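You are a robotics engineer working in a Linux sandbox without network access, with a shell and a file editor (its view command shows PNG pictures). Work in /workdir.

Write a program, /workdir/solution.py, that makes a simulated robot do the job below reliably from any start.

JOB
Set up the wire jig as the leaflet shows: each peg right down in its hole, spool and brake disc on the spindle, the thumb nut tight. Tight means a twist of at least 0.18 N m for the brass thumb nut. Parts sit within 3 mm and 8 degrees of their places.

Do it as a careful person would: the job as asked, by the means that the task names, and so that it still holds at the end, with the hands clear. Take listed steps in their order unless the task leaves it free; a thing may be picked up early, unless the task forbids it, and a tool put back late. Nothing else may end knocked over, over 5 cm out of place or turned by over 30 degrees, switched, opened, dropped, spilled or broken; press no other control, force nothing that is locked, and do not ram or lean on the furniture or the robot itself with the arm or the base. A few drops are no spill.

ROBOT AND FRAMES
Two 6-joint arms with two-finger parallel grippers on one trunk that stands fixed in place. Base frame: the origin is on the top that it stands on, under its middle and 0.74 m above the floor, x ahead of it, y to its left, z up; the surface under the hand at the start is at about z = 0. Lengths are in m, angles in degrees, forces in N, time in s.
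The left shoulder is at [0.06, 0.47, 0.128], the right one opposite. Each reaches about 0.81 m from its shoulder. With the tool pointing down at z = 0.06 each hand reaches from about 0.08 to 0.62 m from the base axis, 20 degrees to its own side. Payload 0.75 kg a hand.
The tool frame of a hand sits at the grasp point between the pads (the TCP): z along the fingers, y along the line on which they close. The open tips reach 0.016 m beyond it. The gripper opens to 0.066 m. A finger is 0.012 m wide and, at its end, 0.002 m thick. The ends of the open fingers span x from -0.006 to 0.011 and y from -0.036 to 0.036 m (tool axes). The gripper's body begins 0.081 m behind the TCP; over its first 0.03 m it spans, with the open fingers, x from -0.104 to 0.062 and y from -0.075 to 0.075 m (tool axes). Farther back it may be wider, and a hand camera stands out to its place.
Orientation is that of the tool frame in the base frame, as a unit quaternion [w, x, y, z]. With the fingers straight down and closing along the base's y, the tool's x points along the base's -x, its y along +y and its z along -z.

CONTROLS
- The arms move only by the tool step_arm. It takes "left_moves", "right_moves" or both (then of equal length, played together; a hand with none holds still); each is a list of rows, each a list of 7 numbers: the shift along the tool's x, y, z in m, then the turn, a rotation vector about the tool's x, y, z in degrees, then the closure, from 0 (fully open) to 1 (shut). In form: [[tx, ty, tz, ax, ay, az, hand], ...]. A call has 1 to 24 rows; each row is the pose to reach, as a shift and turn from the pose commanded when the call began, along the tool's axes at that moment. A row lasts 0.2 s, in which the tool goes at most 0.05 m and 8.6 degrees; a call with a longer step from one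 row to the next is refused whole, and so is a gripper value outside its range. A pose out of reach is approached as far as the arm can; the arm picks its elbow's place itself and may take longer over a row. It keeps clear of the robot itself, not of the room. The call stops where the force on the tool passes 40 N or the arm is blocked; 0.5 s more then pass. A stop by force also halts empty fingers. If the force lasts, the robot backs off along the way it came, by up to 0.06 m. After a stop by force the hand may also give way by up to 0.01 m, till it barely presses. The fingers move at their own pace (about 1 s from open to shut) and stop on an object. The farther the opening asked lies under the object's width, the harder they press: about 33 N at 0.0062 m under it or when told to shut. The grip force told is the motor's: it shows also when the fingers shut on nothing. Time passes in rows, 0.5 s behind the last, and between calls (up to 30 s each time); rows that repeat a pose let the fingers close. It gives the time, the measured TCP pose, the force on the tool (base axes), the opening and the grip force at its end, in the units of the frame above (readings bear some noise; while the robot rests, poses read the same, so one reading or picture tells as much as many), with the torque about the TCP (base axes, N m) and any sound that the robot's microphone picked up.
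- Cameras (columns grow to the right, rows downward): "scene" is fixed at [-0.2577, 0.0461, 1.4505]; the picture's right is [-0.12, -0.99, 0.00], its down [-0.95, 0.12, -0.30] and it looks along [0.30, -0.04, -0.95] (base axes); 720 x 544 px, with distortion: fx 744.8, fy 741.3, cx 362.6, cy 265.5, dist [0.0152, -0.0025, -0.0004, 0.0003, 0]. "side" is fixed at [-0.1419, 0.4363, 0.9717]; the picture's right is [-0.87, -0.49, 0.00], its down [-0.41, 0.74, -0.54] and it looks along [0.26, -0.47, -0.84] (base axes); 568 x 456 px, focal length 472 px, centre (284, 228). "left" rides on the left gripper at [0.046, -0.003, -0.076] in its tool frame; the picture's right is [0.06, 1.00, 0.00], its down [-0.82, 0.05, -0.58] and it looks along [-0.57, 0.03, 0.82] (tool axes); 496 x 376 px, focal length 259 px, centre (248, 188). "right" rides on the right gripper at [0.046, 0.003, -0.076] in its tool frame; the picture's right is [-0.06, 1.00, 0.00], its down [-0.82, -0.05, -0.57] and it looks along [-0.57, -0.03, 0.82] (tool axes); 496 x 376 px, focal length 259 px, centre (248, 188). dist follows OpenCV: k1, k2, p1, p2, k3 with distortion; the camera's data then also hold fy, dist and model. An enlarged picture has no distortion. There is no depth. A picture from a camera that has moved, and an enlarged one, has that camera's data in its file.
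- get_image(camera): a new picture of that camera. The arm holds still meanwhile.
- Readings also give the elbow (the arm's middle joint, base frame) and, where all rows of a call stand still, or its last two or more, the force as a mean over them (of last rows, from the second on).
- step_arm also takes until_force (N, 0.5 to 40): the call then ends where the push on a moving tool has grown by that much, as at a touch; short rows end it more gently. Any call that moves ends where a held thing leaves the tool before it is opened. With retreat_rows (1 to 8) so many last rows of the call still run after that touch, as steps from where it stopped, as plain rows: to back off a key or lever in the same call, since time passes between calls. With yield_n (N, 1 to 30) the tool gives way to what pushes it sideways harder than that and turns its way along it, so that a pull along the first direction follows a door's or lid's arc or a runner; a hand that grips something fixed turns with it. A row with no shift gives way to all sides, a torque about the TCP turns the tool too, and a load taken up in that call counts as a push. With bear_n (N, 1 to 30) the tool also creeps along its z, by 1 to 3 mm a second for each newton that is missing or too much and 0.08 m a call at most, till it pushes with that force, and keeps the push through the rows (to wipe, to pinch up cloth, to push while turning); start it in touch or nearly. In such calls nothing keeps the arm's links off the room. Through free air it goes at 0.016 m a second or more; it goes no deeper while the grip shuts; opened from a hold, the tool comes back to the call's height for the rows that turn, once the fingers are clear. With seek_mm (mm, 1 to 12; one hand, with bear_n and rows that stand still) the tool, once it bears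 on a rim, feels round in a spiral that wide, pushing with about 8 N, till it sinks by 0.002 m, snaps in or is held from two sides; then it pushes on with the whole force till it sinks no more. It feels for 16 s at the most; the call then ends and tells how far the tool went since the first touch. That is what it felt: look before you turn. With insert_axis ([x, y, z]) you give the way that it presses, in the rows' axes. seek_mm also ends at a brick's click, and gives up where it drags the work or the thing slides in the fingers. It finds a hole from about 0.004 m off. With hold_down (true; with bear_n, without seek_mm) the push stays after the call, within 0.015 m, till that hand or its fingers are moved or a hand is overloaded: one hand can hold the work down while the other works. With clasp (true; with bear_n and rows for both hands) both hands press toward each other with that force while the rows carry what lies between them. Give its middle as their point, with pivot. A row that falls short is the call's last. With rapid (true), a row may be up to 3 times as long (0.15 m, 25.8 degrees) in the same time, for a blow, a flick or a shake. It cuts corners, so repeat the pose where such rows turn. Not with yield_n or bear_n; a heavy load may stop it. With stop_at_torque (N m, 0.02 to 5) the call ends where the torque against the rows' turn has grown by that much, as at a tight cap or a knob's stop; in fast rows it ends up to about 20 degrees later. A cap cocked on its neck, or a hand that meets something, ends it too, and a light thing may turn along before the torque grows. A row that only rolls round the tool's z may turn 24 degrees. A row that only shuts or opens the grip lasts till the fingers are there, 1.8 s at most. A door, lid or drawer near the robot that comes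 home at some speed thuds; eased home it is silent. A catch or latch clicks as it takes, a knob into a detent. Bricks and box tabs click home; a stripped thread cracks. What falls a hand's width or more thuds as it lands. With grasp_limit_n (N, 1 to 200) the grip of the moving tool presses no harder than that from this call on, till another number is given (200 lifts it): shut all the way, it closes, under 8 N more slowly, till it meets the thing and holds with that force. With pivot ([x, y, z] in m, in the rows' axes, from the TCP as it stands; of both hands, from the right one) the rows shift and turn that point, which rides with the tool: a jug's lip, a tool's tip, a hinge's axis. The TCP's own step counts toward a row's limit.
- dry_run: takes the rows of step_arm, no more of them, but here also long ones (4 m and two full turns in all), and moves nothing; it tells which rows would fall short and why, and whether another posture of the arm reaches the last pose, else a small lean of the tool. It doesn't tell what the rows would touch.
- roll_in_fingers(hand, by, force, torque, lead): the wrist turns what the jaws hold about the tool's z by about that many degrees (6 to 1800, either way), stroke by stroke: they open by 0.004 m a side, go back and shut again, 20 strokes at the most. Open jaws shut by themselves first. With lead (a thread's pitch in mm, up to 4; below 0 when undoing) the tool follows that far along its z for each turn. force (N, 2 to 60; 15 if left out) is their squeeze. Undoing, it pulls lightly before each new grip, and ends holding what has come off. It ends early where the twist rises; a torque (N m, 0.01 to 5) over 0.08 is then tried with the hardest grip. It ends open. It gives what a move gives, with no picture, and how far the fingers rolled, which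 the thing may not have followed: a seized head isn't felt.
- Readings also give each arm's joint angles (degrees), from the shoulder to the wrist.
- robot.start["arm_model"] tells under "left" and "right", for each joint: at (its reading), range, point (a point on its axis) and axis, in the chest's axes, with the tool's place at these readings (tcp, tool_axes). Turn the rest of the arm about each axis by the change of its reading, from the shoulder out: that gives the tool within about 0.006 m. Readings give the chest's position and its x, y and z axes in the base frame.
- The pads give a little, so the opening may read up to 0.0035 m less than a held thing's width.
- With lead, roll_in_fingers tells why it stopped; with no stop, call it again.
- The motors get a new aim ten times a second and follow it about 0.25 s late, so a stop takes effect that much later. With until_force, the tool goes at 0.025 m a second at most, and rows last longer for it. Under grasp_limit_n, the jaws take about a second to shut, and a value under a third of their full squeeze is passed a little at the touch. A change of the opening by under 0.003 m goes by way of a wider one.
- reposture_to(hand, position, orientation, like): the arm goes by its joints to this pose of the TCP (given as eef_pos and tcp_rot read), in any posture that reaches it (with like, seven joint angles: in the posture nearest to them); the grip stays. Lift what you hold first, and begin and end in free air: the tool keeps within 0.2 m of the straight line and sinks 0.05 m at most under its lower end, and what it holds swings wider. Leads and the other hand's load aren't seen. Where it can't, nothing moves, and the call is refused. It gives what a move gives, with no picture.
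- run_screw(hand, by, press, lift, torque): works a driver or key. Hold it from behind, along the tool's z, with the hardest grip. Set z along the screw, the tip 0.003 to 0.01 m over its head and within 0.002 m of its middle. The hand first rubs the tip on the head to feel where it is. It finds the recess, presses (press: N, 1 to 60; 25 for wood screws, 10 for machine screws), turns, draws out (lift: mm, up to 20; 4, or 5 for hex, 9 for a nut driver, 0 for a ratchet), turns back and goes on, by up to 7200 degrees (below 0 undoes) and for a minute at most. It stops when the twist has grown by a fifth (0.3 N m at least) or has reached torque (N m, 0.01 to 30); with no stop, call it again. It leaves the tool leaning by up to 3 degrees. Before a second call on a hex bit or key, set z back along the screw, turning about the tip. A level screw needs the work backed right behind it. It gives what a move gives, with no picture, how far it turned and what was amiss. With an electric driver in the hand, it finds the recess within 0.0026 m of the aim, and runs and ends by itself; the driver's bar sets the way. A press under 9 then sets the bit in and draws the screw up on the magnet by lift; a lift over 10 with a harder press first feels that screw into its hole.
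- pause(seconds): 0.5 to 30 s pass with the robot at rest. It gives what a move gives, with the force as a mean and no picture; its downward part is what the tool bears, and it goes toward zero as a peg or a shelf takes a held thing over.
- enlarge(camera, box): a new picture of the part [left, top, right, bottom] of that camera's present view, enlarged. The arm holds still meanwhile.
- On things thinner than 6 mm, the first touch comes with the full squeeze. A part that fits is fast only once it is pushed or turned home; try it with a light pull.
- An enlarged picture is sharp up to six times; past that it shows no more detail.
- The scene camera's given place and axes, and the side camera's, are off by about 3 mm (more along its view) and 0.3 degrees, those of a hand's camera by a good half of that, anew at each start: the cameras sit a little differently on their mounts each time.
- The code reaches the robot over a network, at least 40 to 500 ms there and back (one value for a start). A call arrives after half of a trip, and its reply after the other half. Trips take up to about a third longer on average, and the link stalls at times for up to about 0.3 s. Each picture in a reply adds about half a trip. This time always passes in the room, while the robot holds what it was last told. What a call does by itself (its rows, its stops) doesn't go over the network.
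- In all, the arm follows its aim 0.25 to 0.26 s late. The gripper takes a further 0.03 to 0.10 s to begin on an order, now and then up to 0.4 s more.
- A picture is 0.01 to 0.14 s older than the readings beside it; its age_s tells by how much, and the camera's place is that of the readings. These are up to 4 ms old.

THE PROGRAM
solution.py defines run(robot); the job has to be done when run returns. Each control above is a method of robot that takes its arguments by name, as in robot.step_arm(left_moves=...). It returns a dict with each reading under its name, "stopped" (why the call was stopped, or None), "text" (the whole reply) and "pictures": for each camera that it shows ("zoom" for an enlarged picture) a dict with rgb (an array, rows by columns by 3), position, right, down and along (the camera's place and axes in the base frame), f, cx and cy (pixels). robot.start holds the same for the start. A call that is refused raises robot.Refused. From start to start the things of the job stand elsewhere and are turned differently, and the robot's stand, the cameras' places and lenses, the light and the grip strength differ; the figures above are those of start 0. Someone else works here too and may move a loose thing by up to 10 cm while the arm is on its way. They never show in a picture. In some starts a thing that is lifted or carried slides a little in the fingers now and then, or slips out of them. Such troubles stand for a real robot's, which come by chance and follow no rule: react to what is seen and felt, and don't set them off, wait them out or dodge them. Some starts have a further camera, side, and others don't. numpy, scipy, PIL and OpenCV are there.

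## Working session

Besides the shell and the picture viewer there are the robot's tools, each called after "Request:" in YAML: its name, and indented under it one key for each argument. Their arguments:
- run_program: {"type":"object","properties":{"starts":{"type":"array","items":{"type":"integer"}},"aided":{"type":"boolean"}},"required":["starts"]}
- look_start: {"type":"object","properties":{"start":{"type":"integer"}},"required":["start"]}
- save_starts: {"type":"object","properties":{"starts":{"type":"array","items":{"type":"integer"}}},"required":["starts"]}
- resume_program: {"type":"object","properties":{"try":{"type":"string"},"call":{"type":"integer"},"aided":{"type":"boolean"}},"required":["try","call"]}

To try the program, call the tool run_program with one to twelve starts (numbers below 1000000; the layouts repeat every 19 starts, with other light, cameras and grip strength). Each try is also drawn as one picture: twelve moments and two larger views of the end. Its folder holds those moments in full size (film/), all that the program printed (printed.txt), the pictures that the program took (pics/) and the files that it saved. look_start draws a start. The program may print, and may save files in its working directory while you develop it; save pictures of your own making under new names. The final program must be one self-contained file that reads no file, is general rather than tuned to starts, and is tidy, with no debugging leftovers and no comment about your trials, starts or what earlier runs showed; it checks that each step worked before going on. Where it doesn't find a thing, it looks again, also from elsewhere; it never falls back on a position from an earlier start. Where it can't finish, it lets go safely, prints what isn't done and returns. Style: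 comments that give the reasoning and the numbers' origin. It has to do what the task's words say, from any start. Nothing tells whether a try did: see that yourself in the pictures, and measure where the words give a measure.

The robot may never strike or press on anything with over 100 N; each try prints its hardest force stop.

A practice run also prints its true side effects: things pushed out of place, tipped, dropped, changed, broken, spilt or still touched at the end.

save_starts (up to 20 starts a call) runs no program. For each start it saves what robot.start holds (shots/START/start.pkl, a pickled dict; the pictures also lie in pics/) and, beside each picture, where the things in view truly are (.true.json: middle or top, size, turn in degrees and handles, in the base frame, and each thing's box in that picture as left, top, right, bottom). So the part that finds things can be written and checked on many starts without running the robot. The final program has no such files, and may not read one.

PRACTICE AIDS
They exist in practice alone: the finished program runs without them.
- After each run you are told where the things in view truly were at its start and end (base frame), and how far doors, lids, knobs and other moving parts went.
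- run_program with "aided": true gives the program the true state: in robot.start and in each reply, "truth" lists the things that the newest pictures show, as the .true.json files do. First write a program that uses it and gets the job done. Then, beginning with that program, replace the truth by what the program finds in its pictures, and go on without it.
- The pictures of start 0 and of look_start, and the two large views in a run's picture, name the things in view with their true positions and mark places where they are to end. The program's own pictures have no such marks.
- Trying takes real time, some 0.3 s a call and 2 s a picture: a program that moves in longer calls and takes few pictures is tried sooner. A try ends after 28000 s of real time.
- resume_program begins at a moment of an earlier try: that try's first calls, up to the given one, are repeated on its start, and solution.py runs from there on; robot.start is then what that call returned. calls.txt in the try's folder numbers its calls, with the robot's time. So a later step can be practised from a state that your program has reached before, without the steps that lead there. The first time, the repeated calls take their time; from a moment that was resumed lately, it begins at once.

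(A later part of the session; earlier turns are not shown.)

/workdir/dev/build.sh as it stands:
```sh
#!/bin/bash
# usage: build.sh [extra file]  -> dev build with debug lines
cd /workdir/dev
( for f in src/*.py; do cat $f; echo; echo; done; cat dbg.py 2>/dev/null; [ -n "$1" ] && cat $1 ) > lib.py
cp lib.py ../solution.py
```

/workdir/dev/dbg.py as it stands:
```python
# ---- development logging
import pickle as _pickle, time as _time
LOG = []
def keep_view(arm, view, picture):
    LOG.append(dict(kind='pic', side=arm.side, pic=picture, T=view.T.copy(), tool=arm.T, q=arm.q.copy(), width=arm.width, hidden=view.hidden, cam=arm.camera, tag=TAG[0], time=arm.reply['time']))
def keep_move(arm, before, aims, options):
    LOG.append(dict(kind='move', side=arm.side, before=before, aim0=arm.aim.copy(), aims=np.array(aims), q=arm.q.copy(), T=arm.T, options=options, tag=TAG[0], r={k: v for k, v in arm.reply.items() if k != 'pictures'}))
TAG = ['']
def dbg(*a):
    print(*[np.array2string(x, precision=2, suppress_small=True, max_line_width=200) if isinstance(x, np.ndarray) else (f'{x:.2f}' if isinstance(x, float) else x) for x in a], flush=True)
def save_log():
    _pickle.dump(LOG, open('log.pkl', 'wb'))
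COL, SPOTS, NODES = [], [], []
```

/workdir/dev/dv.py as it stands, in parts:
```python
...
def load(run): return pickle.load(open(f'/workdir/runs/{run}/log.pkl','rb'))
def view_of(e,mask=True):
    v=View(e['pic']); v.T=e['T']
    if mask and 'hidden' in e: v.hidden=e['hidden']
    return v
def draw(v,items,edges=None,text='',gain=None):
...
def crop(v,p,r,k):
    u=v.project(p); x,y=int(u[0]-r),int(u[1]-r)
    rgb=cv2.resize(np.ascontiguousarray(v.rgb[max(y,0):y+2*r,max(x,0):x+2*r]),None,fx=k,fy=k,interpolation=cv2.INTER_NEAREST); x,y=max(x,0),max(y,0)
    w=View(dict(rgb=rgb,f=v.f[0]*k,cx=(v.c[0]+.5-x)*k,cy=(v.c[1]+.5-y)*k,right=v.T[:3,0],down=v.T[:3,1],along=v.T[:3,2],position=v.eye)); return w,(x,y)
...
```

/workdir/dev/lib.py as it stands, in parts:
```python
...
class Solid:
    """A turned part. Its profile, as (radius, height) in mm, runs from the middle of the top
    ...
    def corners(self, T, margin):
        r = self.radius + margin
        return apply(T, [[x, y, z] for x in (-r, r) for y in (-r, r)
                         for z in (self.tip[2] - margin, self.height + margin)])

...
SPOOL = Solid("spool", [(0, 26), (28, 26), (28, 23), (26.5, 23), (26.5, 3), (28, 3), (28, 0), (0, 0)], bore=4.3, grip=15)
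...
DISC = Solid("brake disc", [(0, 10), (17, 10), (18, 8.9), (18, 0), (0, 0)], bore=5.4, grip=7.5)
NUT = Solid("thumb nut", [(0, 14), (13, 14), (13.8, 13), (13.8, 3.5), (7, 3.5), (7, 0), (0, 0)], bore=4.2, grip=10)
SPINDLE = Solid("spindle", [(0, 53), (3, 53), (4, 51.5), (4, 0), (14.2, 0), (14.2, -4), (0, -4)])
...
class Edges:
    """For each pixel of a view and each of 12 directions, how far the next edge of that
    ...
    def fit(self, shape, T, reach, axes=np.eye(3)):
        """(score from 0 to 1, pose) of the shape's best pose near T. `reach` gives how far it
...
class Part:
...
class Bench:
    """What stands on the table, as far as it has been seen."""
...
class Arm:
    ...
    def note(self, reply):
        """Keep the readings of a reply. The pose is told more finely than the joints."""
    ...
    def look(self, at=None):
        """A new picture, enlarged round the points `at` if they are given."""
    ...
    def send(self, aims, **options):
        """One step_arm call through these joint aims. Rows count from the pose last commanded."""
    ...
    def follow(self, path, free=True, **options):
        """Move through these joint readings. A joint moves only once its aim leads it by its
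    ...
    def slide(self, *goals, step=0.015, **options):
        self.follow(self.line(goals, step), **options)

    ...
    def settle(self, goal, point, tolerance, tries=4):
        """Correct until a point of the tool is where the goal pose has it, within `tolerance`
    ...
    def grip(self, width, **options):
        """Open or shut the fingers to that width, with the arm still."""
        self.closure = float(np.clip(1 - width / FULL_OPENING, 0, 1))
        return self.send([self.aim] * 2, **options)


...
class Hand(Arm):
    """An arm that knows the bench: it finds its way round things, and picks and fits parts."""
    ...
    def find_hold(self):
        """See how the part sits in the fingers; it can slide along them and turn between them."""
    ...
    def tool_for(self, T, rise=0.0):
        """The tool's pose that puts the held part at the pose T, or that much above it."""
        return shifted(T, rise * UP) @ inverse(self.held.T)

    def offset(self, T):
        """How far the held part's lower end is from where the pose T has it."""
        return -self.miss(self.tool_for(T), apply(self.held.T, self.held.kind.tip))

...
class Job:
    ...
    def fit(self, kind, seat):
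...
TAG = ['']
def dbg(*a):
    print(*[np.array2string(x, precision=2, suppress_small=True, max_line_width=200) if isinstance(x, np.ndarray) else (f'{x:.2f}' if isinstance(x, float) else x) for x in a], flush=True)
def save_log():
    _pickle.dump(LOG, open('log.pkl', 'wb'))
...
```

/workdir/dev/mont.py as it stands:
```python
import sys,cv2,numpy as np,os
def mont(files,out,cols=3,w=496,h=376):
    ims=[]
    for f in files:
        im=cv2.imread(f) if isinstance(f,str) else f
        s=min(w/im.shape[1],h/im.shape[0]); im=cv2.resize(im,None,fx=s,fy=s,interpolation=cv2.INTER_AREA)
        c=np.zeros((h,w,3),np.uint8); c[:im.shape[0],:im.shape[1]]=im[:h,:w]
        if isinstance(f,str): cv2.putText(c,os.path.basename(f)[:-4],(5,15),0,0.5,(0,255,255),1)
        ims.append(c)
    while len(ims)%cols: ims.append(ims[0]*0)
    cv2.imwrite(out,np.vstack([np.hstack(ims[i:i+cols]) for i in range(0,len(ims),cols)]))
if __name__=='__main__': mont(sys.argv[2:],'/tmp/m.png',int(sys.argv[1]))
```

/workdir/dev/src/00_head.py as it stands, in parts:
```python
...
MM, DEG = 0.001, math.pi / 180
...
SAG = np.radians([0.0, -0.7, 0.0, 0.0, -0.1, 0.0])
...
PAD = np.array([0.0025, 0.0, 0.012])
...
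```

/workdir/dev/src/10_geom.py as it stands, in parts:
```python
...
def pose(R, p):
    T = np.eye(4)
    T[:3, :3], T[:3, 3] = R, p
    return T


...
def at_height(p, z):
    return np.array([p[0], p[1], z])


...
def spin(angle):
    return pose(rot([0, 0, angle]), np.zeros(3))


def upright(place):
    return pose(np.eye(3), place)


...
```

View /tmp/m.png

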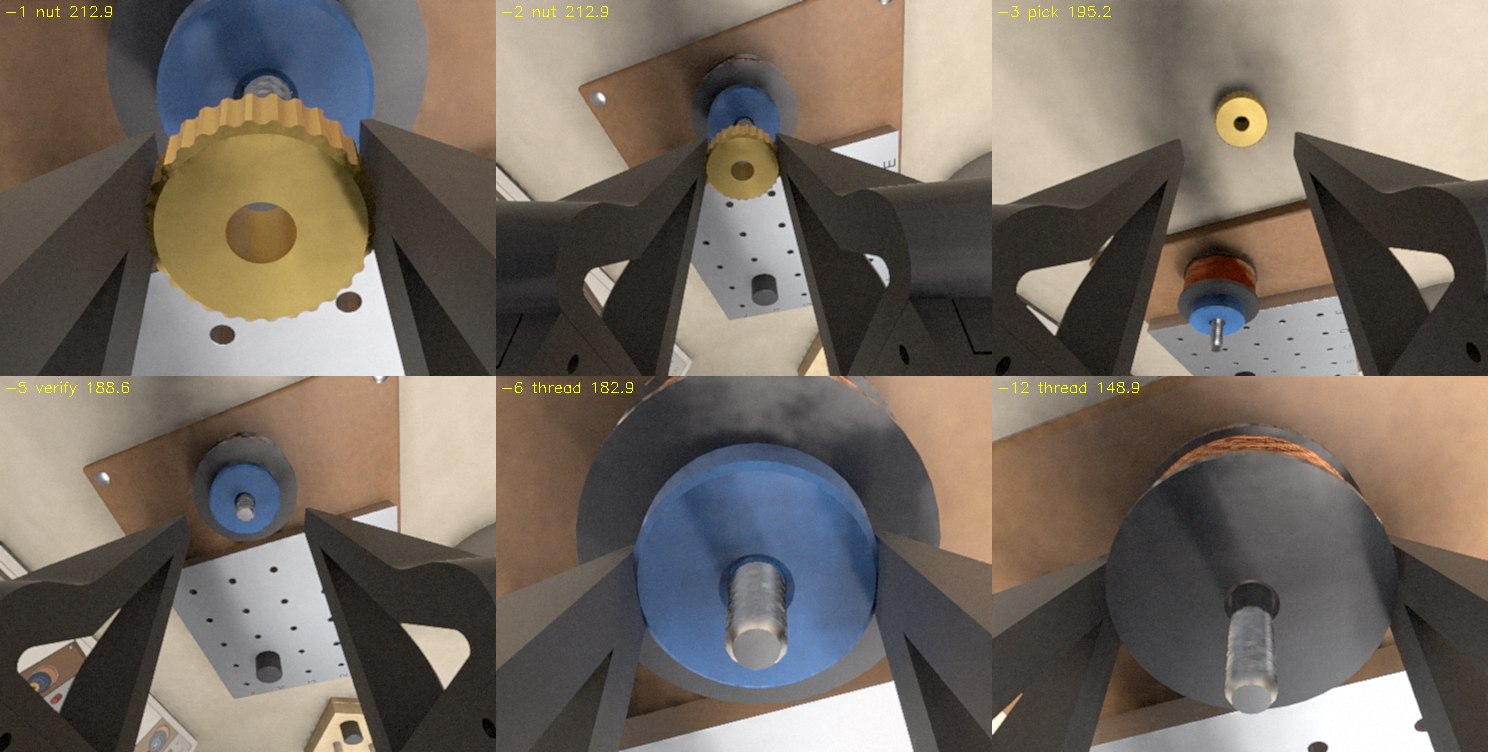

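```bash
cd /workdir/dev; cat > a20.py <<'E'
from dv import *
A=load('010_start0'); L=[e for e in A if e['kind']=='pic']; st=pickle.load(open('/workdir/runs/010_start0/state.pkl','rb'))
e=L[-1]; v=view_of(e,False); E=Edges(v); T=e['tool']@st['held']; ims=[draw(v,[(NUT,T)],E,'as run')]
print(T[:3,3]*1e3, st['put'][:3,3]*1e3)
for r0,r1,h in [(13,13.8,3.5),(12.8,13.7,3.5),(13.2,14,3.5),(13.2,14,4),(13.4,14,4),(13,14,4)]:
    N=Solid('n',[(0,14),(r0,14),(r1,13),(r1,h),(7,h),(7,0),(0,0)],bore=4.2)
    s,T2=E.fit(N,T,[.008,.001,.006,0,20*DEG,0],e['tool'][:3,:3]); print(r0,r1,h,s,(T2-T)[:3,3]*1e3,T2[:3,2])
ims.append(draw(v,[(N,T2)],E))
e=L[-5]; v=view_of(e); E=Edges(v); p=st['put'][:3,3]
w,_=crop(v,at_height(p,.05),50,5); ims.append(draw(w,[(DISC,upright(at_height(p,.044))),(SPOOL,upright(at_height(p,.018))),(SPINDLE,upright(at_height(p,.017)))]))
mont(ims,'/tmp/m.png',3,640,500)
E
python3 a20.py
cat > e9.py <<'E'
def restore(robot,run):
    st=_pickle.load(open(f'/workdir/runs/{run}/state.pkl','rb'))
    now=robot.start
    class R:
        start=st['start']
        def __getattr__(s,k): return getattr(robot,k)
    B=Bench([[.06,.47,.128],[.06,-.47,.128]]); B.jig=st['jig']; B.leaflet=st['leaflet']
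    h=Hand(R(),'right',B); h.errors=st['errors']; h.sightings=st['sightings']; h.aim=st['aim']; h.closure=1.; h.held=Part(NUT,st['held']); h.note(robot.pause(seconds=.5))
    return h,st['put']
def extra(r):
    return ' | '.join(l for l in r['text'].split('\n') if not l.startswith(('left_','right_','chest','time','left joints','right joints')))
def run(robot):
  try:
    h,put=restore(robot,'010_start0'); TAG[0]='nut'
    mouth=at_height(put[:3,3],.070); mouth=pose(put[:3,:3],mouth)
    rep=lambda t: dbg(t,h.offset(mouth)*1e3,h.q[5]/DEG,h.reply['right_contact_force'],h.reply['right_ft_torque'],h.width*1e3,extra(h.reply))
    q=h.q.copy(); q[5]=-140*DEG; h.follow(list(np.linspace(h.q,q,20)[1:])); rep('back')
    def level():
        T=h.T@h.held.T; return pose(spin(math.atan2(T[1,0],T[0,0]))[:3,:3],mouth[:3,3])
    mouth=level()
    for k in range(3):
        h.slide(h.tool_for(mouth,.006),step=.005); h.slide(h.tool_for(mouth,-.006),step=.003,free=False); rep('dab')
    h.look(at=NUT.corners(mouth,.012))
    for k in range(4):
        aims=[h.aim+np.r_[0,0,0,0,0,(i+1)*7*DEG] for i in range(10)]
        h.send(aims); mouth=level(); rep('turn')
    h.look(at=NUT.corners(mouth,.012))
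    h.slide(h.tool_for(mouth,.004),step=.003,free=False); rep('pull')
    h.slide(h.tool_for(mouth,-.003),step=.003,free=False); rep('back')
  finally: save_log()
E
./build.sh e9.py
```

```text
[ 181.66 -147.48   82.37] [ 180.58 -147.65   53.  ]
13 13.8 3.5 0.5144080701081649 [ 0.06  0.3  -0.24] [-0.  0.  1.]
12.8 13.7 3.5 0.5261959725237907 [-0.05 -0.15  0.75] [-0.   -0.01  1.  ]
13.2 14 3.5 0.4313120524088542 [ 0.21  0.59 -1.15] [0.   0.02 1.  ]
13.2 14 4 0.4785603490369073 [ 0.31  1.21 -1.58] [-0.   -0.01  1.  ]
13.4 14 4 0.44762200045298384 [ 0.19  0.93 -1.65] [0.   0.02 1.  ]
13 14 4 0.47998987063012943 [ 0.13  0.51 -0.29] [-0.01 -0.02  1.  ]
```

View /tmp/m.png

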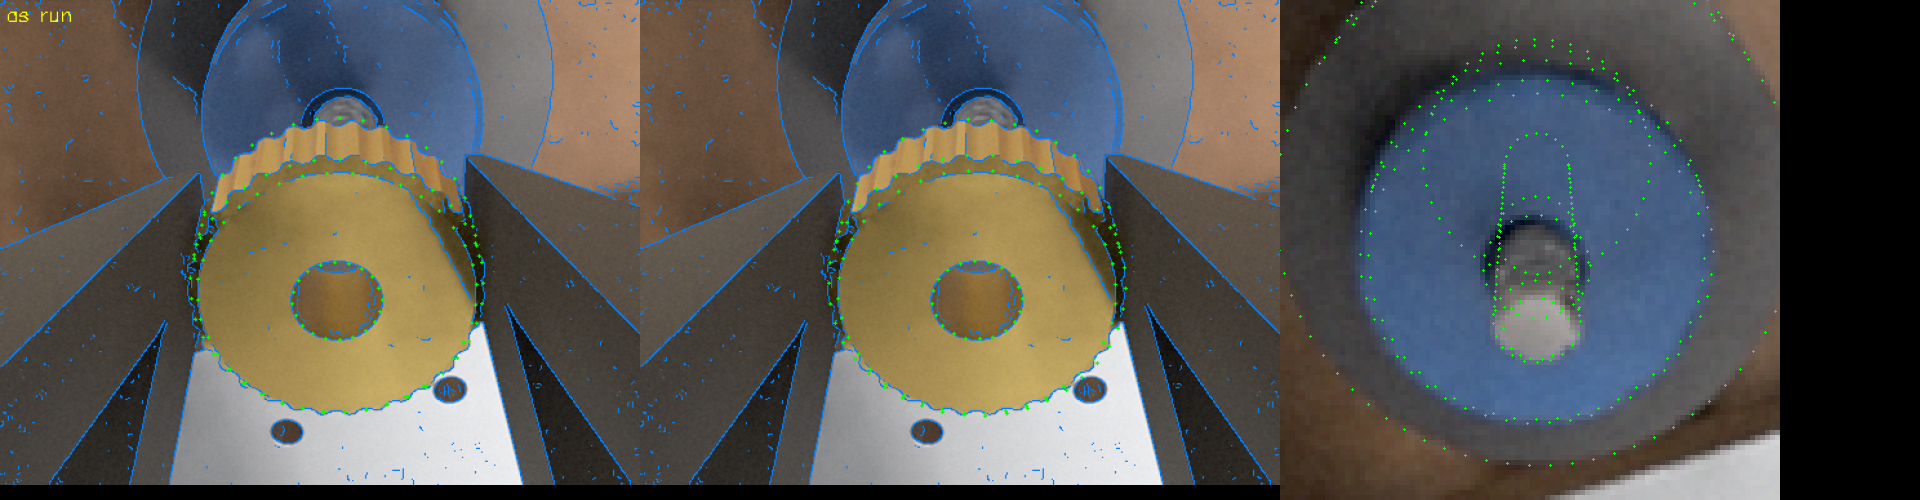

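Request:
resume_program:
  try: "010_start0"
  call: 154

```text
start 0: the program ran to its end; ended at 244 s after 18 calls; force stops 0; side effects: jig nut is still touched; picture: runs/011_start0/film.png
truly, at the start (base frame, m): large black peg middle [0.145, 0.293, 0.025], turned -115.0 degrees; large black peg middle [0.149, 0.181, 0.025], turned -115.0 degrees; medium red peg middle [0.078, 0.268, 0.025], turned -115.0 degrees; medium red peg middle [0.19, 0.272, 0.025], turned -115.0 degrees; medium red peg middle [0.103, 0.202, 0.025], turned -115.0 degrees; small white peg middle [0.099, 0.314, 0.025], turned -115.0 degrees; small white peg middle [0.169, 0.227, 0.025], turned -115.0 degrees; small white peg middle [0.058, 0.223, 0.025], turned -115.0 degrees; small white peg middle [0.124, 0.248, 0.025], turned -115.0 degrees; jig wire spool middle [0.017, -0.218, 0.013], turned -88.0 degrees; brake disc middle [0.195, -0.263, 0.005], turned 74.0 degrees; brass thumb nut middle [0.122, -0.251, 0.007], turned 94.0 degrees; brass wire spool middle [0.48, -0.545, 0.013], turned -90.0 degrees; copper wire spool middle [0.51, -0.465, 0.013], turned -90.0 degrees; peg block middle [0.124, 0.248, 0.011], turned -115.0 degrees; leaflet middle [0.463, -0.013, 0.133], turned -89.0 degrees
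truly, at the end (base frame, m): large black peg middle [0.207, 0.017, 0.03], turned -129.0 degrees; large black peg middle [0.149, 0.181, 0.025], turned -115.0 degrees; medium red peg middle [0.079, 0.268, 0.025], turned -115.0 degrees; medium red peg middle [0.191, 0.272, 0.025], turned -115.0 degrees; medium red peg middle [0.104, 0.202, 0.025], turned -115.0 degrees; small white peg middle [0.1, 0.314, 0.025], turned -115.0 degrees; small white peg middle [0.17, 0.226, 0.025], turned -115.0 degrees; small white peg middle [0.058, 0.223, 0.025], turned -115.0 degrees; small white peg middle [0.125, 0.247, 0.025], turned -115.0 degrees; jig wire spool middle [0.175, -0.143, 0.031], turned -119.0 degrees; brake disc middle [0.175, -0.143, 0.049], turned 91.0 degrees; brass thumb nut middle [0.175, -0.143, 0.067], turned -51.0 degrees; leaflet middle [0.463, -0.013, 0.133], turned -89.0 degrees; peg block middle [0.125, 0.247, 0.011], turned -115.0 degrees
back [ 0.71 -0.1  11.97] -139.30 [1.1, 1.8, -1.4] [-0.08, 0.09, -0.13] 26.30 
dab [ 0.32  0.29 -6.6 ] -139.28 [1.4, -0.4, 2.9] [-0.1, 0.02, 0.07] 26.30 
dab [ 0.24  0.35 -6.62] -139.31 [0.6, 2.9, 5.0] [-0.22, 0.06, -0.04] 26.30 
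dab [ 0.16  0.14 -5.38] -139.25 [-1.0, -1.6, 12.8] [-0.26, 0.05, 0.0] 26.30 
turn [ 0.06  0.23 -5.61] -69.95 [-0.1, -0.3, 12.3] [-0.2, 0.12, 0.14] 26.30 
turn [ 0.01  0.23 -5.9 ] 0.40 [0.9, -2.8, 11.8] [-0.15, 0.06, 0.14] 26.30 
turn [-0.11  0.28 -6.31] 70.40 [2.1, 1.7, 9.7] [-0.2, 0.11, 0.14] 26.30 
turn [ 0.03  0.19 -6.6 ] 140.38 [-1.6, -3.4, 7.0] [0.06, 0.0, 0.15] 26.30 
pull [ 0.13 -0.5  -4.58] 140.39 [2.3, 7.9, -22.7] [0.41, -0.07, 0.0] 26.30 
back [ 0.33 -0.45 -4.52] 140.47 [6.3, 12.8, -7.5] [-0.18, 0.2, 0.05] 26.30
```

```bash
cd /workdir/dev; cat > a21.py <<'E'
from dv import *
A=load('011_start0'); st=pickle.load(open('/workdir/runs/010_start0/state.pkl','rb')); ims=[]
for e in A:
    if e['kind']=='move': print((e['T']@st['held'])[:3,3]*1e3,e['r']['right_contact_force'],e['r']['right_grip_width'],e['r']['right_finger_force'],len(e['aims']))
    else:
        v=view_of(e,False); E=Edges(v); T=e['tool']@st['held']
        s,T2=E.fit(NUT,T,[.008,.001,.006,0,20*DEG,0],e['tool'][:3,:3]); print('pic',s,T[:3,3]*1e3,T2[:3,3]*1e3,T2[:3,2]); ims.append(draw(v,[(NUT,T2)]))
mont(ims,'/tmp/m.png',2,640,500)
E
python3 a21.py
```

```text
[ 181.28 -147.75   81.97] [1.1, 1.8, -1.4] 0.0263 33.3 19
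[ 179.99 -148.57   75.42] [1.4, 4.6, -0.3] 0.0263 32.4 2
[ 180.9  -147.36   63.4 ] [1.4, -0.4, 2.9] 0.0263 32.6 4
[ 180.06 -147.5    77.99] [0.1, 1.3, -6.2] 0.0263 32.8 3
[ 180.82 -147.31   63.38] [0.6, 2.9, 5.0] 0.0263 33.1 5
[ 180.55 -147.81   77.5 ] [0.8, 1.1, -6.2] 0.0263 32.5 3
[ 180.73 -147.52   64.62] [-1.0, -1.6, 12.8] 0.0263 33.1 5
pic 0.5623440409815589 [ 180.73 -147.52   64.62] [ 181.58 -146.97   62.21] [-0.03 -0.01  1.  ]
[ 180.63 -147.42   64.39] [-0.1, -0.3, 12.3] 0.0263 33.3 10
[ 180.59 -147.42   64.1 ] [0.9, -2.8, 11.8] 0.0263 33.3 10
[ 180.47 -147.37   63.69] [2.1, 1.7, 9.7] 0.0263 33.4 10
[ 180.6  -147.46   63.4 ] [-1.6, -3.4, 7.0] 0.0263 32.5 10
pic 0.5377703772650825 [ 180.6  -147.56   63.4 ] [ 180.3  -147.09   61.05] [0. 0. 1.]
[ 180.71 -148.16   65.42] [2.3, 7.9, -22.7] 0.0263 32.8 4
[ 180.91 -148.1    65.48] [6.3, 12.8, -7.5] 0.0263 32.2 1
```

View /tmp/m.png

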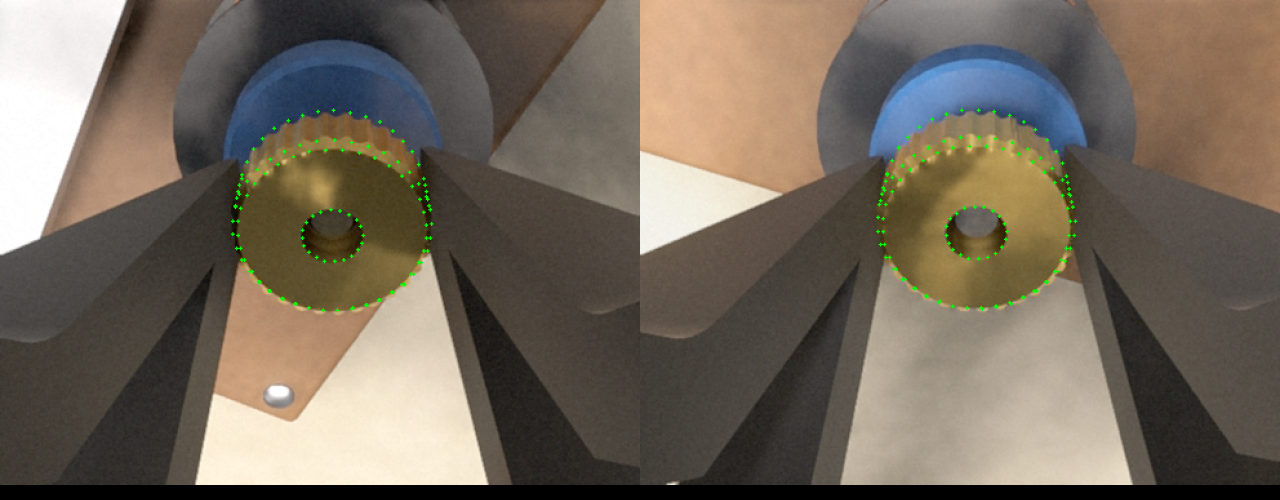

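```bash
cd /workdir/dev; python3 - <<'E'
s=open('e9.py').read()
i=s.index("    for k in range(3):")
s=s[:i]+'''    h.slide(h.tool_for(mouth,.006),step=.005); h.slide(h.tool_for(mouth,-.011),step=.003,free=False); rep('dab'); h.find_hold(); rep('seen')
    h.send([h.aim+np.r_[0,0,0,0,0,(i+1)*20*DEG] for i in range(14)]); mouth=level(); rep('turn')
    for k in range(4):
        r=h.note(robot.roll_in_fingers(hand='right',by=1080,force=15,torque=.3,lead=1.25)); h.rested=False; mouth=level(); rep('roll')
        dbg({k:v for k,v in r.items() if not k.startswith(('left','right','chest','text','pictures'))})
        h.find_hold(); mouth=level(); rep('seen')
        if r['stopped'] or 'tight' in r['text'] or 'twist' in r['text']: break
    h.aim=h.q+SAG; h.closure=1-.04/.066
    h.send([h.aim+np.r_[0,0,0,0,0,-(i+1)*10*DEG] for i in range(6)]); rep('free back')
    h.send([h.aim+np.r_[0,0,0,0,0,(i+1)*3*DEG] for i in range(4)]); rep('free on')
    h.grip(0); rep('grip')
    for k in range(8):
        h.send([h.aim+np.r_[0,0,0,0,0,.4*DEG]]*3); dbg((h.aim[5]-h.q[5])/DEG); rep('twist')
        if abs(h.reply['right_ft_torque'][2])>.5: break
  finally: save_log()
'''
open('e10.py','w').write(s)
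E
./build.sh e10.py
```

```text
(no output)
```

Request:
resume_program:
  try: "010_start0"
  call: 154

```text
start 0: the program ran to its end; ended at 297 s after 21 calls; force stops 0; side effects: jig brake is still touched; picture: runs/012_start0/film.png
truly, at the start (base frame, m): large black peg middle [0.145, 0.293, 0.025], turned -115.0 degrees; large black peg middle [0.149, 0.181, 0.025], turned -115.0 degrees; medium red peg middle [0.078, 0.268, 0.025], turned -115.0 degrees; medium red peg middle [0.19, 0.272, 0.025], turned -115.0 degrees; medium red peg middle [0.103, 0.202, 0.025], turned -115.0 degrees; small white peg middle [0.099, 0.314, 0.025], turned -115.0 degrees; small white peg middle [0.169, 0.227, 0.025], turned -115.0 degrees; small white peg middle [0.058, 0.223, 0.025], turned -115.0 degrees; small white peg middle [0.124, 0.248, 0.025], turned -115.0 degrees; jig wire spool middle [0.017, -0.218, 0.013], turned -88.0 degrees; brake disc middle [0.195, -0.263, 0.005], turned 74.0 degrees; brass thumb nut middle [0.122, -0.251, 0.007], turned 94.0 degrees; brass wire spool middle [0.48, -0.545, 0.013], turned -90.0 degrees; copper wire spool middle [0.51, -0.465, 0.013], turned -90.0 degrees; peg block middle [0.124, 0.248, 0.011], turned -115.0 degrees; leaflet middle [0.463, -0.013, 0.133], turned -89.0 degrees
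truly, at the end (base frame, m): large black peg middle [0.207, 0.017, 0.03], turned -129.0 degrees; large black peg middle [0.149, 0.181, 0.025], turned -115.0 degrees; medium red peg middle [0.079, 0.268, 0.025], turned -115.0 degrees; medium red peg middle [0.191, 0.272, 0.025], turned -115.0 degrees; medium red peg middle [0.104, 0.202, 0.025], turned -115.0 degrees; small white peg middle [0.1, 0.314, 0.025], turned -115.0 degrees; small white peg middle [0.17, 0.226, 0.025], turned -115.0 degrees; small white peg middle [0.058, 0.223, 0.025], turned -115.0 degrees; small white peg middle [0.125, 0.247, 0.025], turned -115.0 degrees; jig wire spool middle [0.175, -0.143, 0.031], turned -119.0 degrees; brake disc middle [0.175, -0.143, 0.049], turned 89.0 degrees; brass thumb nut middle [0.175, -0.143, 0.067], turned -52.0 degrees; leaflet middle [0.463, -0.013, 0.133], turned -89.0 degrees; peg block middle [0.125, 0.247, 0.011], turned -115.0 degrees
back [ 0.57  0.09 11.97] -139.48 [0.3, 1.2, -0.9] [-0.07, 0.08, -0.16] 26.30 
dab [ 0.75  0.41 -7.5 ] -139.23 [-0.7, -0.2, 15.5] [-0.33, 0.04, 0.12] 26.30 
hold 0.59 [ 0.08 -0.05  0.18] 1.30 26.30
seen [ 0.77  0.53 -7.69] -139.31 [-0.2, -1.9, 15.2] [-0.32, 0.04, 0.11] 26.30 
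turn [-0.31  0.74 -9.23] 139.59 [-2.2, -6.8, 8.1] [0.1, -0.11, 0.09] 26.30 
roll [  2.39   2.59 -18.22] 174.98 [-0.1, -0.7, 2.8] [0.02, -0.18, -0.04] 29.60 fingers rolled: 1.0 | strokes: 1 | stopped: the grip shut on nothing
{'stopped': 'the grip shut on nothing', 'time': 280.1, 'fingers rolled': 1.0, 'strokes': 1}
hold 0.23 [ 3.57 -0.02  1.13] -15.84 28.90
seen [  2.29   2.69 -18.22] 175.00 [-0.5, -0.4, 3.2] [-0.19, -0.33, -0.06] 28.90 
free back [  1.84   1.69 -20.61] 116.00 [-0.5, -2.8, 0.2] [0.09, 0.03, -0.11] 40.00 
free on [  1.42   1.28 -20.61] 126.48 [-1.1, -3.8, 0.6] [0.08, -0.08, 0.12] 40.00 
grip [  0.32   0.47 -20.38] 127.10 [0.7, -1.4, 2.4] [-0.06, 0.12, 0.07] 34.80 
0.05
twist [  0.33   0.57 -20.38] 127.36 [-0.4, -3.0, 2.1] [0.08, 0.0, 0.08] 34.80 
0.09
twist [  0.33   0.58 -20.38] 127.71 [-1.5, -3.0, -0.1] [0.12, 0.03, 0.06] 34.80 
-0.04
twist [  0.37   0.47 -20.38] 128.24 [-2.5, -5.9, -0.2] [0.13, 0.03, 0.07] 34.80 
0.10
twist [  0.31   0.55 -20.38] 128.51 [-2.1, -4.4, 1.0] [0.12, 0.05, 0.1] 34.80 
-0.07
twist [  0.27   0.57 -20.48] 129.07 [-0.8, -4.7, 1.8] [0.08, 0.04, 0.04] 34.80 
0.45
twist [  0.11   0.65 -20.38] 128.95 [-2.8, -5.6, 1.3] [0.06, -0.13, 0.08] 34.80 
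-0.02
twist [  0.26   0.64 -20.38] 129.82 [-0.5, -2.7, 2.6] [0.01, 0.07, 0.05] 34.80 
0.13
twist [  0.26   0.65 -20.38] 130.07 [-0.4, -3.0, 1.5] [0.1, 0.01, 0.1] 34.80
```

```bash
cd /workdir/dev; python3 - <<'E'
s=open('e9.py').read()
i=s.index("    for k in range(3):")
s=s[:i]+'''    h.slide(h.tool_for(mouth,.006),step=.005); h.slide(h.tool_for(mouth,-.010),step=.003,free=False); rep('dab'); h.find_hold(); rep('seen')
    def roll(to,step=22,**o):
        a=h.aim.copy(); a[5]=to*DEG; n=math.ceil(abs(a[5]-h.aim[5])/(step*DEG)); h.send(list(np.linspace(h.aim,a,n+1)[1:]),**o)
    roll(140); mouth=level(); rep('turn'); z=h.offset(mouth)[2]
    for k in range(9):
        h.aim=h.q+SAG; h.grip(.040); roll(-140); mouth=level(); rep('open back'); z=max(z-.0006,-.016)
        h.settle(h.tool_for(mouth,z),PAD,.0007,2); rep('settled')
        h.aim=h.q+SAG; h.grip(0,grasp_limit_n=10); rep('grip'); dbg(h.reply['right_finger_force'])
        for to in (0,140):
            roll(to); mouth=level(); rep('turn')
        z=max(z-.0004,-.016)
        if h.reply['right_ft_torque'][2]>.25: break
    h.find_hold(); rep('seen')
    h.aim=h.q+SAG; h.grip(.040); roll(-60); mouth=level(); h.grip(0,grasp_limit_n=200); rep('grip')
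    for k in range(12):
        roll(h.aim[5]/DEG+3,3); dbg((h.aim[5]-h.q[5])/DEG); mouth=level(); rep('twist')
        if abs(h.reply['right_ft_torque'][2])>.6: break
  finally: save_log()
'''
open('e10.py','w').write(s)
E
./build.sh e10.py
```

```text
(no output)
```

Request:
resume_program:
  try: "010_start0"
  call: 154

```text
start 0: the program ran to its end; ended at 332 s after 70 calls; force stops 0; side effects: jig nut is still touched; picture: runs/013_start0/film.png
truly, at the start (base frame, m): large black peg middle [0.145, 0.293, 0.025], turned -115.0 degrees; large black peg middle [0.149, 0.181, 0.025], turned -115.0 degrees; medium red peg middle [0.078, 0.268, 0.025], turned -115.0 degrees; medium red peg middle [0.19, 0.272, 0.025], turned -115.0 degrees; medium red peg middle [0.103, 0.202, 0.025], turned -115.0 degrees; small white peg middle [0.099, 0.314, 0.025], turned -115.0 degrees; small white peg middle [0.169, 0.227, 0.025], turned -115.0 degrees; small white peg middle [0.058, 0.223, 0.025], turned -115.0 degrees; small white peg middle [0.124, 0.248, 0.025], turned -115.0 degrees; jig wire spool middle [0.017, -0.218, 0.013], turned -88.0 degrees; brake disc middle [0.195, -0.263, 0.005], turned 74.0 degrees; brass thumb nut middle [0.122, -0.251, 0.007], turned 94.0 degrees; brass wire spool middle [0.48, -0.545, 0.013], turned -90.0 degrees; copper wire spool middle [0.51, -0.465, 0.013], turned -90.0 degrees; peg block middle [0.124, 0.248, 0.011], turned -115.0 degrees; leaflet middle [0.463, -0.013, 0.133], turned -89.0 degrees
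truly, at the end (base frame, m): large black peg middle [0.207, 0.017, 0.03], turned -129.0 degrees; large black peg middle [0.149, 0.181, 0.025], turned -115.0 degrees; medium red peg middle [0.079, 0.268, 0.025], turned -115.0 degrees; medium red peg middle [0.191, 0.272, 0.025], turned -115.0 degrees; medium red peg middle [0.104, 0.202, 0.025], turned -115.0 degrees; small white peg middle [0.1, 0.314, 0.025], turned -115.0 degrees; small white peg middle [0.17, 0.226, 0.025], turned -115.0 degrees; small white peg middle [0.058, 0.223, 0.025], turned -115.0 degrees; small white peg middle [0.125, 0.247, 0.025], turned -115.0 degrees; jig wire spool middle [0.175, -0.143, 0.031], turned -119.0 degrees; brake disc middle [0.175, -0.143, 0.049], turned 91.0 degrees; brass thumb nut middle [0.175, -0.143, 0.061], turned -150.0 degrees; leaflet middle [0.463, -0.013, 0.133], turned -89.0 degrees; peg block middle [0.125, 0.247, 0.011], turned -115.0 degrees
2 [-1.7, -7.5, 0.3] [0.06, -0.04, 0.15] 26.60 
turn [ -0.29   0.88 -13.41] 139.69 [0.0, -3.0, 0.9] [0.02, 0.07, 0.15] 26.60 
open back [ -0.28   0.85 -13.19] -138.56 [-1.7, -4.9, -0.1] [0.02, -0.04, -0.08] 39.60 
settled [ -0.88  -0.05 -14.12] -138.35 [-2.5, -5.9, -0.4] [0.1, -0.05, 0.14] 39.60 
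grip [ -0.89  -0.14 -14.13] -138.30 [-1.9, -4.0, 0.1] [0.05, -0.1, 0.06] 27.40 
8.20
turn [  0.08   0.89 -13.93] -0.30 [-0.6, 0.6, 0.5] [-0.02, 0.09, 0.08] 26.60 
turn [  0.03  -0.44 -14.21] 139.39 [-0.9, -4.2, 0.4] [0.12, -0.11, 0.16] 26.60 
open back [ -0.22  -0.2  -14.12] -138.91 [-1.7, 0.7, -1.4] [-0.02, 0.0, -0.08] 39.60 
settled [ -0.22  -0.2  -14.12] -138.91 [-1.7, 0.7, -1.4] [-0.02, 0.0, -0.08] 39.60 
grip [ -0.46  -0.12 -14.02] -139.20 [-1.6, -3.1, -0.4] [0.17, 0.01, -0.01] 27.40 
8.80
turn [ -0.46   0.11 -14.42] -0.78 [0.6, 0.0, -0.1] [-0.05, -0.07, 0.16] 26.60 
turn [  0.01   0.32 -14.53] 138.76 [-0.9, -4.0, 0.4] [0.23, -0.07, 0.09] 26.60 
open back [  0.25  -0.66 -14.2 ] -138.27 [-0.1, 0.9, -0.1] [-0.01, 0.01, -0.12] 39.60 
settled [  0.36  -1.   -15.41] -137.70 [1.6, 4.7, 1.1] [-0.12, -0.01, -0.04] 39.60 
grip [ -1.02  -0.39 -15.61] -137.56 [2.7, 4.5, 0.7] [-0.1, -0.09, 0.07] 27.40 
7.80
turn [  0.26   0.77 -16.45] -0.44 [2.5, 5.1, -0.1] [-0.04, 0.0, 0.13] 26.60 
turn [ -0.03   0.43 -16.54] 139.16 [1.0, 1.9, 0.2] [-0.05, -0.03, 0.31] 27.00 
hold 0.48 [-0.14 -0.05 -0.73] -0.08 27.00
seen [ -0.02   0.28 -15.8 ] 139.57 [1.8, -0.6, 0.0] [0.24, -0.05, 0.2] 27.00 
grip [ -0.7    0.67 -16.3 ] -58.96 [1.9, 6.3, 0.3] [-0.1, 0.07, -0.14] 27.00 
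0.16
twist [ -0.69   0.69 -16.4 ] -57.16 [3.5, 3.1, -0.3] [0.03, 0.08, 0.26] 27.00 
0.19
twist [ -0.58   0.6  -16.4 ] -54.19 [2.2, 3.0, 0.3] [0.23, -0.04, 0.28] 26.60 
-0.19
twist [ -0.32   0.31 -16.3 ] -50.81 [2.2, -0.1, -0.6] [0.23, -0.04, 0.19] 26.60 
0.26
twist [ -0.19  -0.13 -16.5 ] -48.26 [0.7, -0.9, -0.1] [0.27, -0.26, 0.17] 26.30 
0.16
twist [ -0.17  -0.11 -16.5 ] -45.16 [3.8, 6.4, 0.8] [-0.09, 0.02, 0.34] 26.30 
0.18
twist [ -0.04  -0.25 -16.59] -42.18 [1.6, -0.7, -0.2] [0.3, -0.05, 0.33] 26.30 
0.32
twist [ -0.16  -0.01 -16.6 ] -39.32 [4.9, 4.7, 1.4] [-0.07, 0.04, 0.35] 26.30 
-0.09
twist [ -0.11  -0.21 -16.59] -35.91 [2.6, 0.7, 0.6] [0.26, -0.05, 0.39] 26.30 
0.65
twist [ -0.07  -0.07 -16.6 ] -33.65 [2.7, 2.9, -0.6] [-0.12, -0.09, 0.54] 26.30 
0.91
twist [ -0.08  -0.09 -16.59] -30.91 [2.1, 2.4, 0.3] [-0.12, -0.16, 0.56] 26.30 
0.73
twist [ -0.06  -0.07 -16.59] -27.73 [3.4, 1.8, 0.0] [-0.02, -0.16, 0.61] 26.30
```

```bash
cd /workdir; head -42 runs/013_start0/printed.txt
```

```text
back [ 0.57  0.09 11.97] -139.48 [0.3, 1.2, -0.9] [-0.07, 0.08, -0.16] 26.30 
dab [ 0.71  0.39 -7.5 ] -139.34 [-0.6, 0.0, 13.8] [-0.25, 0.04, 0.11] 26.30 
hold 0.59 [-0.1  -0.04  0.3 ] 0.95 26.30
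seen [ 0.65  0.39 -7.8 ] -139.12 [-0.2, -1.4, 13.5] [-0.29, 0.01, 0.11] 26.30 
turn [-0.23  0.59 -9.14] 139.59 [-2.3, -6.7, 8.2] [0.11, -0.15, 0.13] 26.30 
open back [ -0.65  -0.63 -13.93] -139.07 [0.2, 3.6, 2.3] [-0.11, 0.01, -0.07] 40.30 
settled [  1.04   0.15 -12.89] -139.05 [1.6, 2.2, -4.2] [-0.06, 0.09, 0.07] 40.30 
grip [  0.89   0.57 -12.59] -139.00 [1.0, 2.3, -0.6] [0.0, 0.06, 0.05] 27.00 
9.50
turn [ -0.56  -0.97 -12.76] -0.22 [1.7, 1.0, -1.0] [-0.12, 0.06, 0.13] 26.60 
turn [ -0.26   0.91 -12.7 ] 139.71 [0.0, 0.8, 0.2] [-0.14, 0.09, 0.12] 26.60 
open back [ -0.8    0.51 -11.  ] -139.39 [-1.7, -0.4, -2.8] [0.11, -0.08, -0.05] 39.60 
settled [  0.41   0.45 -10.42] -139.49 [-0.9, 0.5, 3.4] [-0.05, 0.09, -0.07] 39.60 
grip [  0.36   0.24 -10.82] -139.61 [-0.1, 0.9, 5.1] [-0.14, -0.06, -0.02] 27.40 
8.70
turn [ -0.35  -0.26 -11.9 ] -0.92 [-1.2, -3.0, 1.3] [0.1, -0.06, 0.17] 26.60 
turn [ -0.17   0.31 -12.22] 138.81 [-1.7, -1.5, 0.2] [0.03, -0.01, 0.15] 26.60 
open back [  2.23  -1.68 -12.49] -138.15 [0.7, 1.4, 1.7] [-0.01, 0.02, -0.12] 39.60 
settled [  0.3   -1.16 -12.98] -136.93 [4.0, 7.0, -2.2] [0.12, 0.0, 0.1] 39.60 
grip [ -2.    -1.19 -13.11] -136.96 [2.6, 9.1, 0.5] [-0.13, 0.07, 0.0] 27.00 
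9.50
turn [  0.42   1.86 -12.55] -0.98 [3.3, 6.5, 0.0] [0.27, -0.15, 0.17] 27.00 
turn [  0.53  -1.46 -12.91] 139.23 [1.7, 4.2, -0.3] [0.16, -0.15, 0.16] 26.60 
open back [ -0.66  -2.63 -13.19] -138.59 [1.1, 3.6, -1.2] [0.06, 0.0, -0.11] 40.00 
settled [ -0.53  -0.36 -12.59] -138.48 [-1.1, -7.1, 0.2] [0.1, -0.11, 0.11] 40.00 
grip [  1.05   0.74 -12.51] -138.34 [-1.4, -5.9, 0.4] [0.09, -0.13, 0.03] 27.00 
9.00
turn [ -0.69  -0.96 -12.67] -0.42 [-1.7, -7.5, 0.3] [0.06, -0.04, 0.15] 26.60 
turn [ -0.29   0.88 -13.41] 139.69 [0.0, -3.0, 0.9] [0.02, 0.07, 0.15] 26.60 
open back [ -0.28   0.85 -13.19] -138.56 [-1.7, -4.9, -0.1] [0.02, -0.04, -0.08] 39.60 
settled [ -0.88  -0.05 -14.12] -138.35 [-2.5, -5.9, -0.4] [0.1, -0.05, 0.14] 39.60 
grip [ -0.89  -0.14 -14.13] -138.30 [-1.9, -4.0, 0.1] [0.05, -0.1, 0.06] 27.40 
8.20
turn [  0.08   0.89 -13.93] -0.30 [-0.6, 0.6, 0.5] [-0.02, 0.09, 0.08] 26.60 
turn [  0.03  -0.44 -14.21] 139.39 [-0.9, -4.2, 0.4] [0.12, -0.11, 0.16] 26.60 
open back [ -0.22  -0.2  -14.12] -138.91 [-1.7, 0.7, -1.4] [-0.02, 0.0, -0.08] 39.60 
settled [ -0.22  -0.2  -14.12] -138.91 [-1.7, 0.7, -1.4] [-0.02, 0.0, -0.08] 39.60 
grip [ -0.46  -0.12 -14.02] -139.20 [-1.6, -3.1, -0.4] [0.17, 0.01, -0.01] 27.40 
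8.80
turn [ -0.46   0.11 -14.42] -0.78 [0.6, 0.0, -0.1] [-0.05, -0.07, 0.16] 26.60 
turn [  0.01   0.32 -14.53] 138.76 [-0.9, -4.0, 0.4] [0.23, -0.07, 0.09] 26.60 
open back [  0.25  -0.66 -14.2 ] -138.27 [-0.1, 0.9, -0.1] [-0.01, 0.01, -0.12] 39.60 
```

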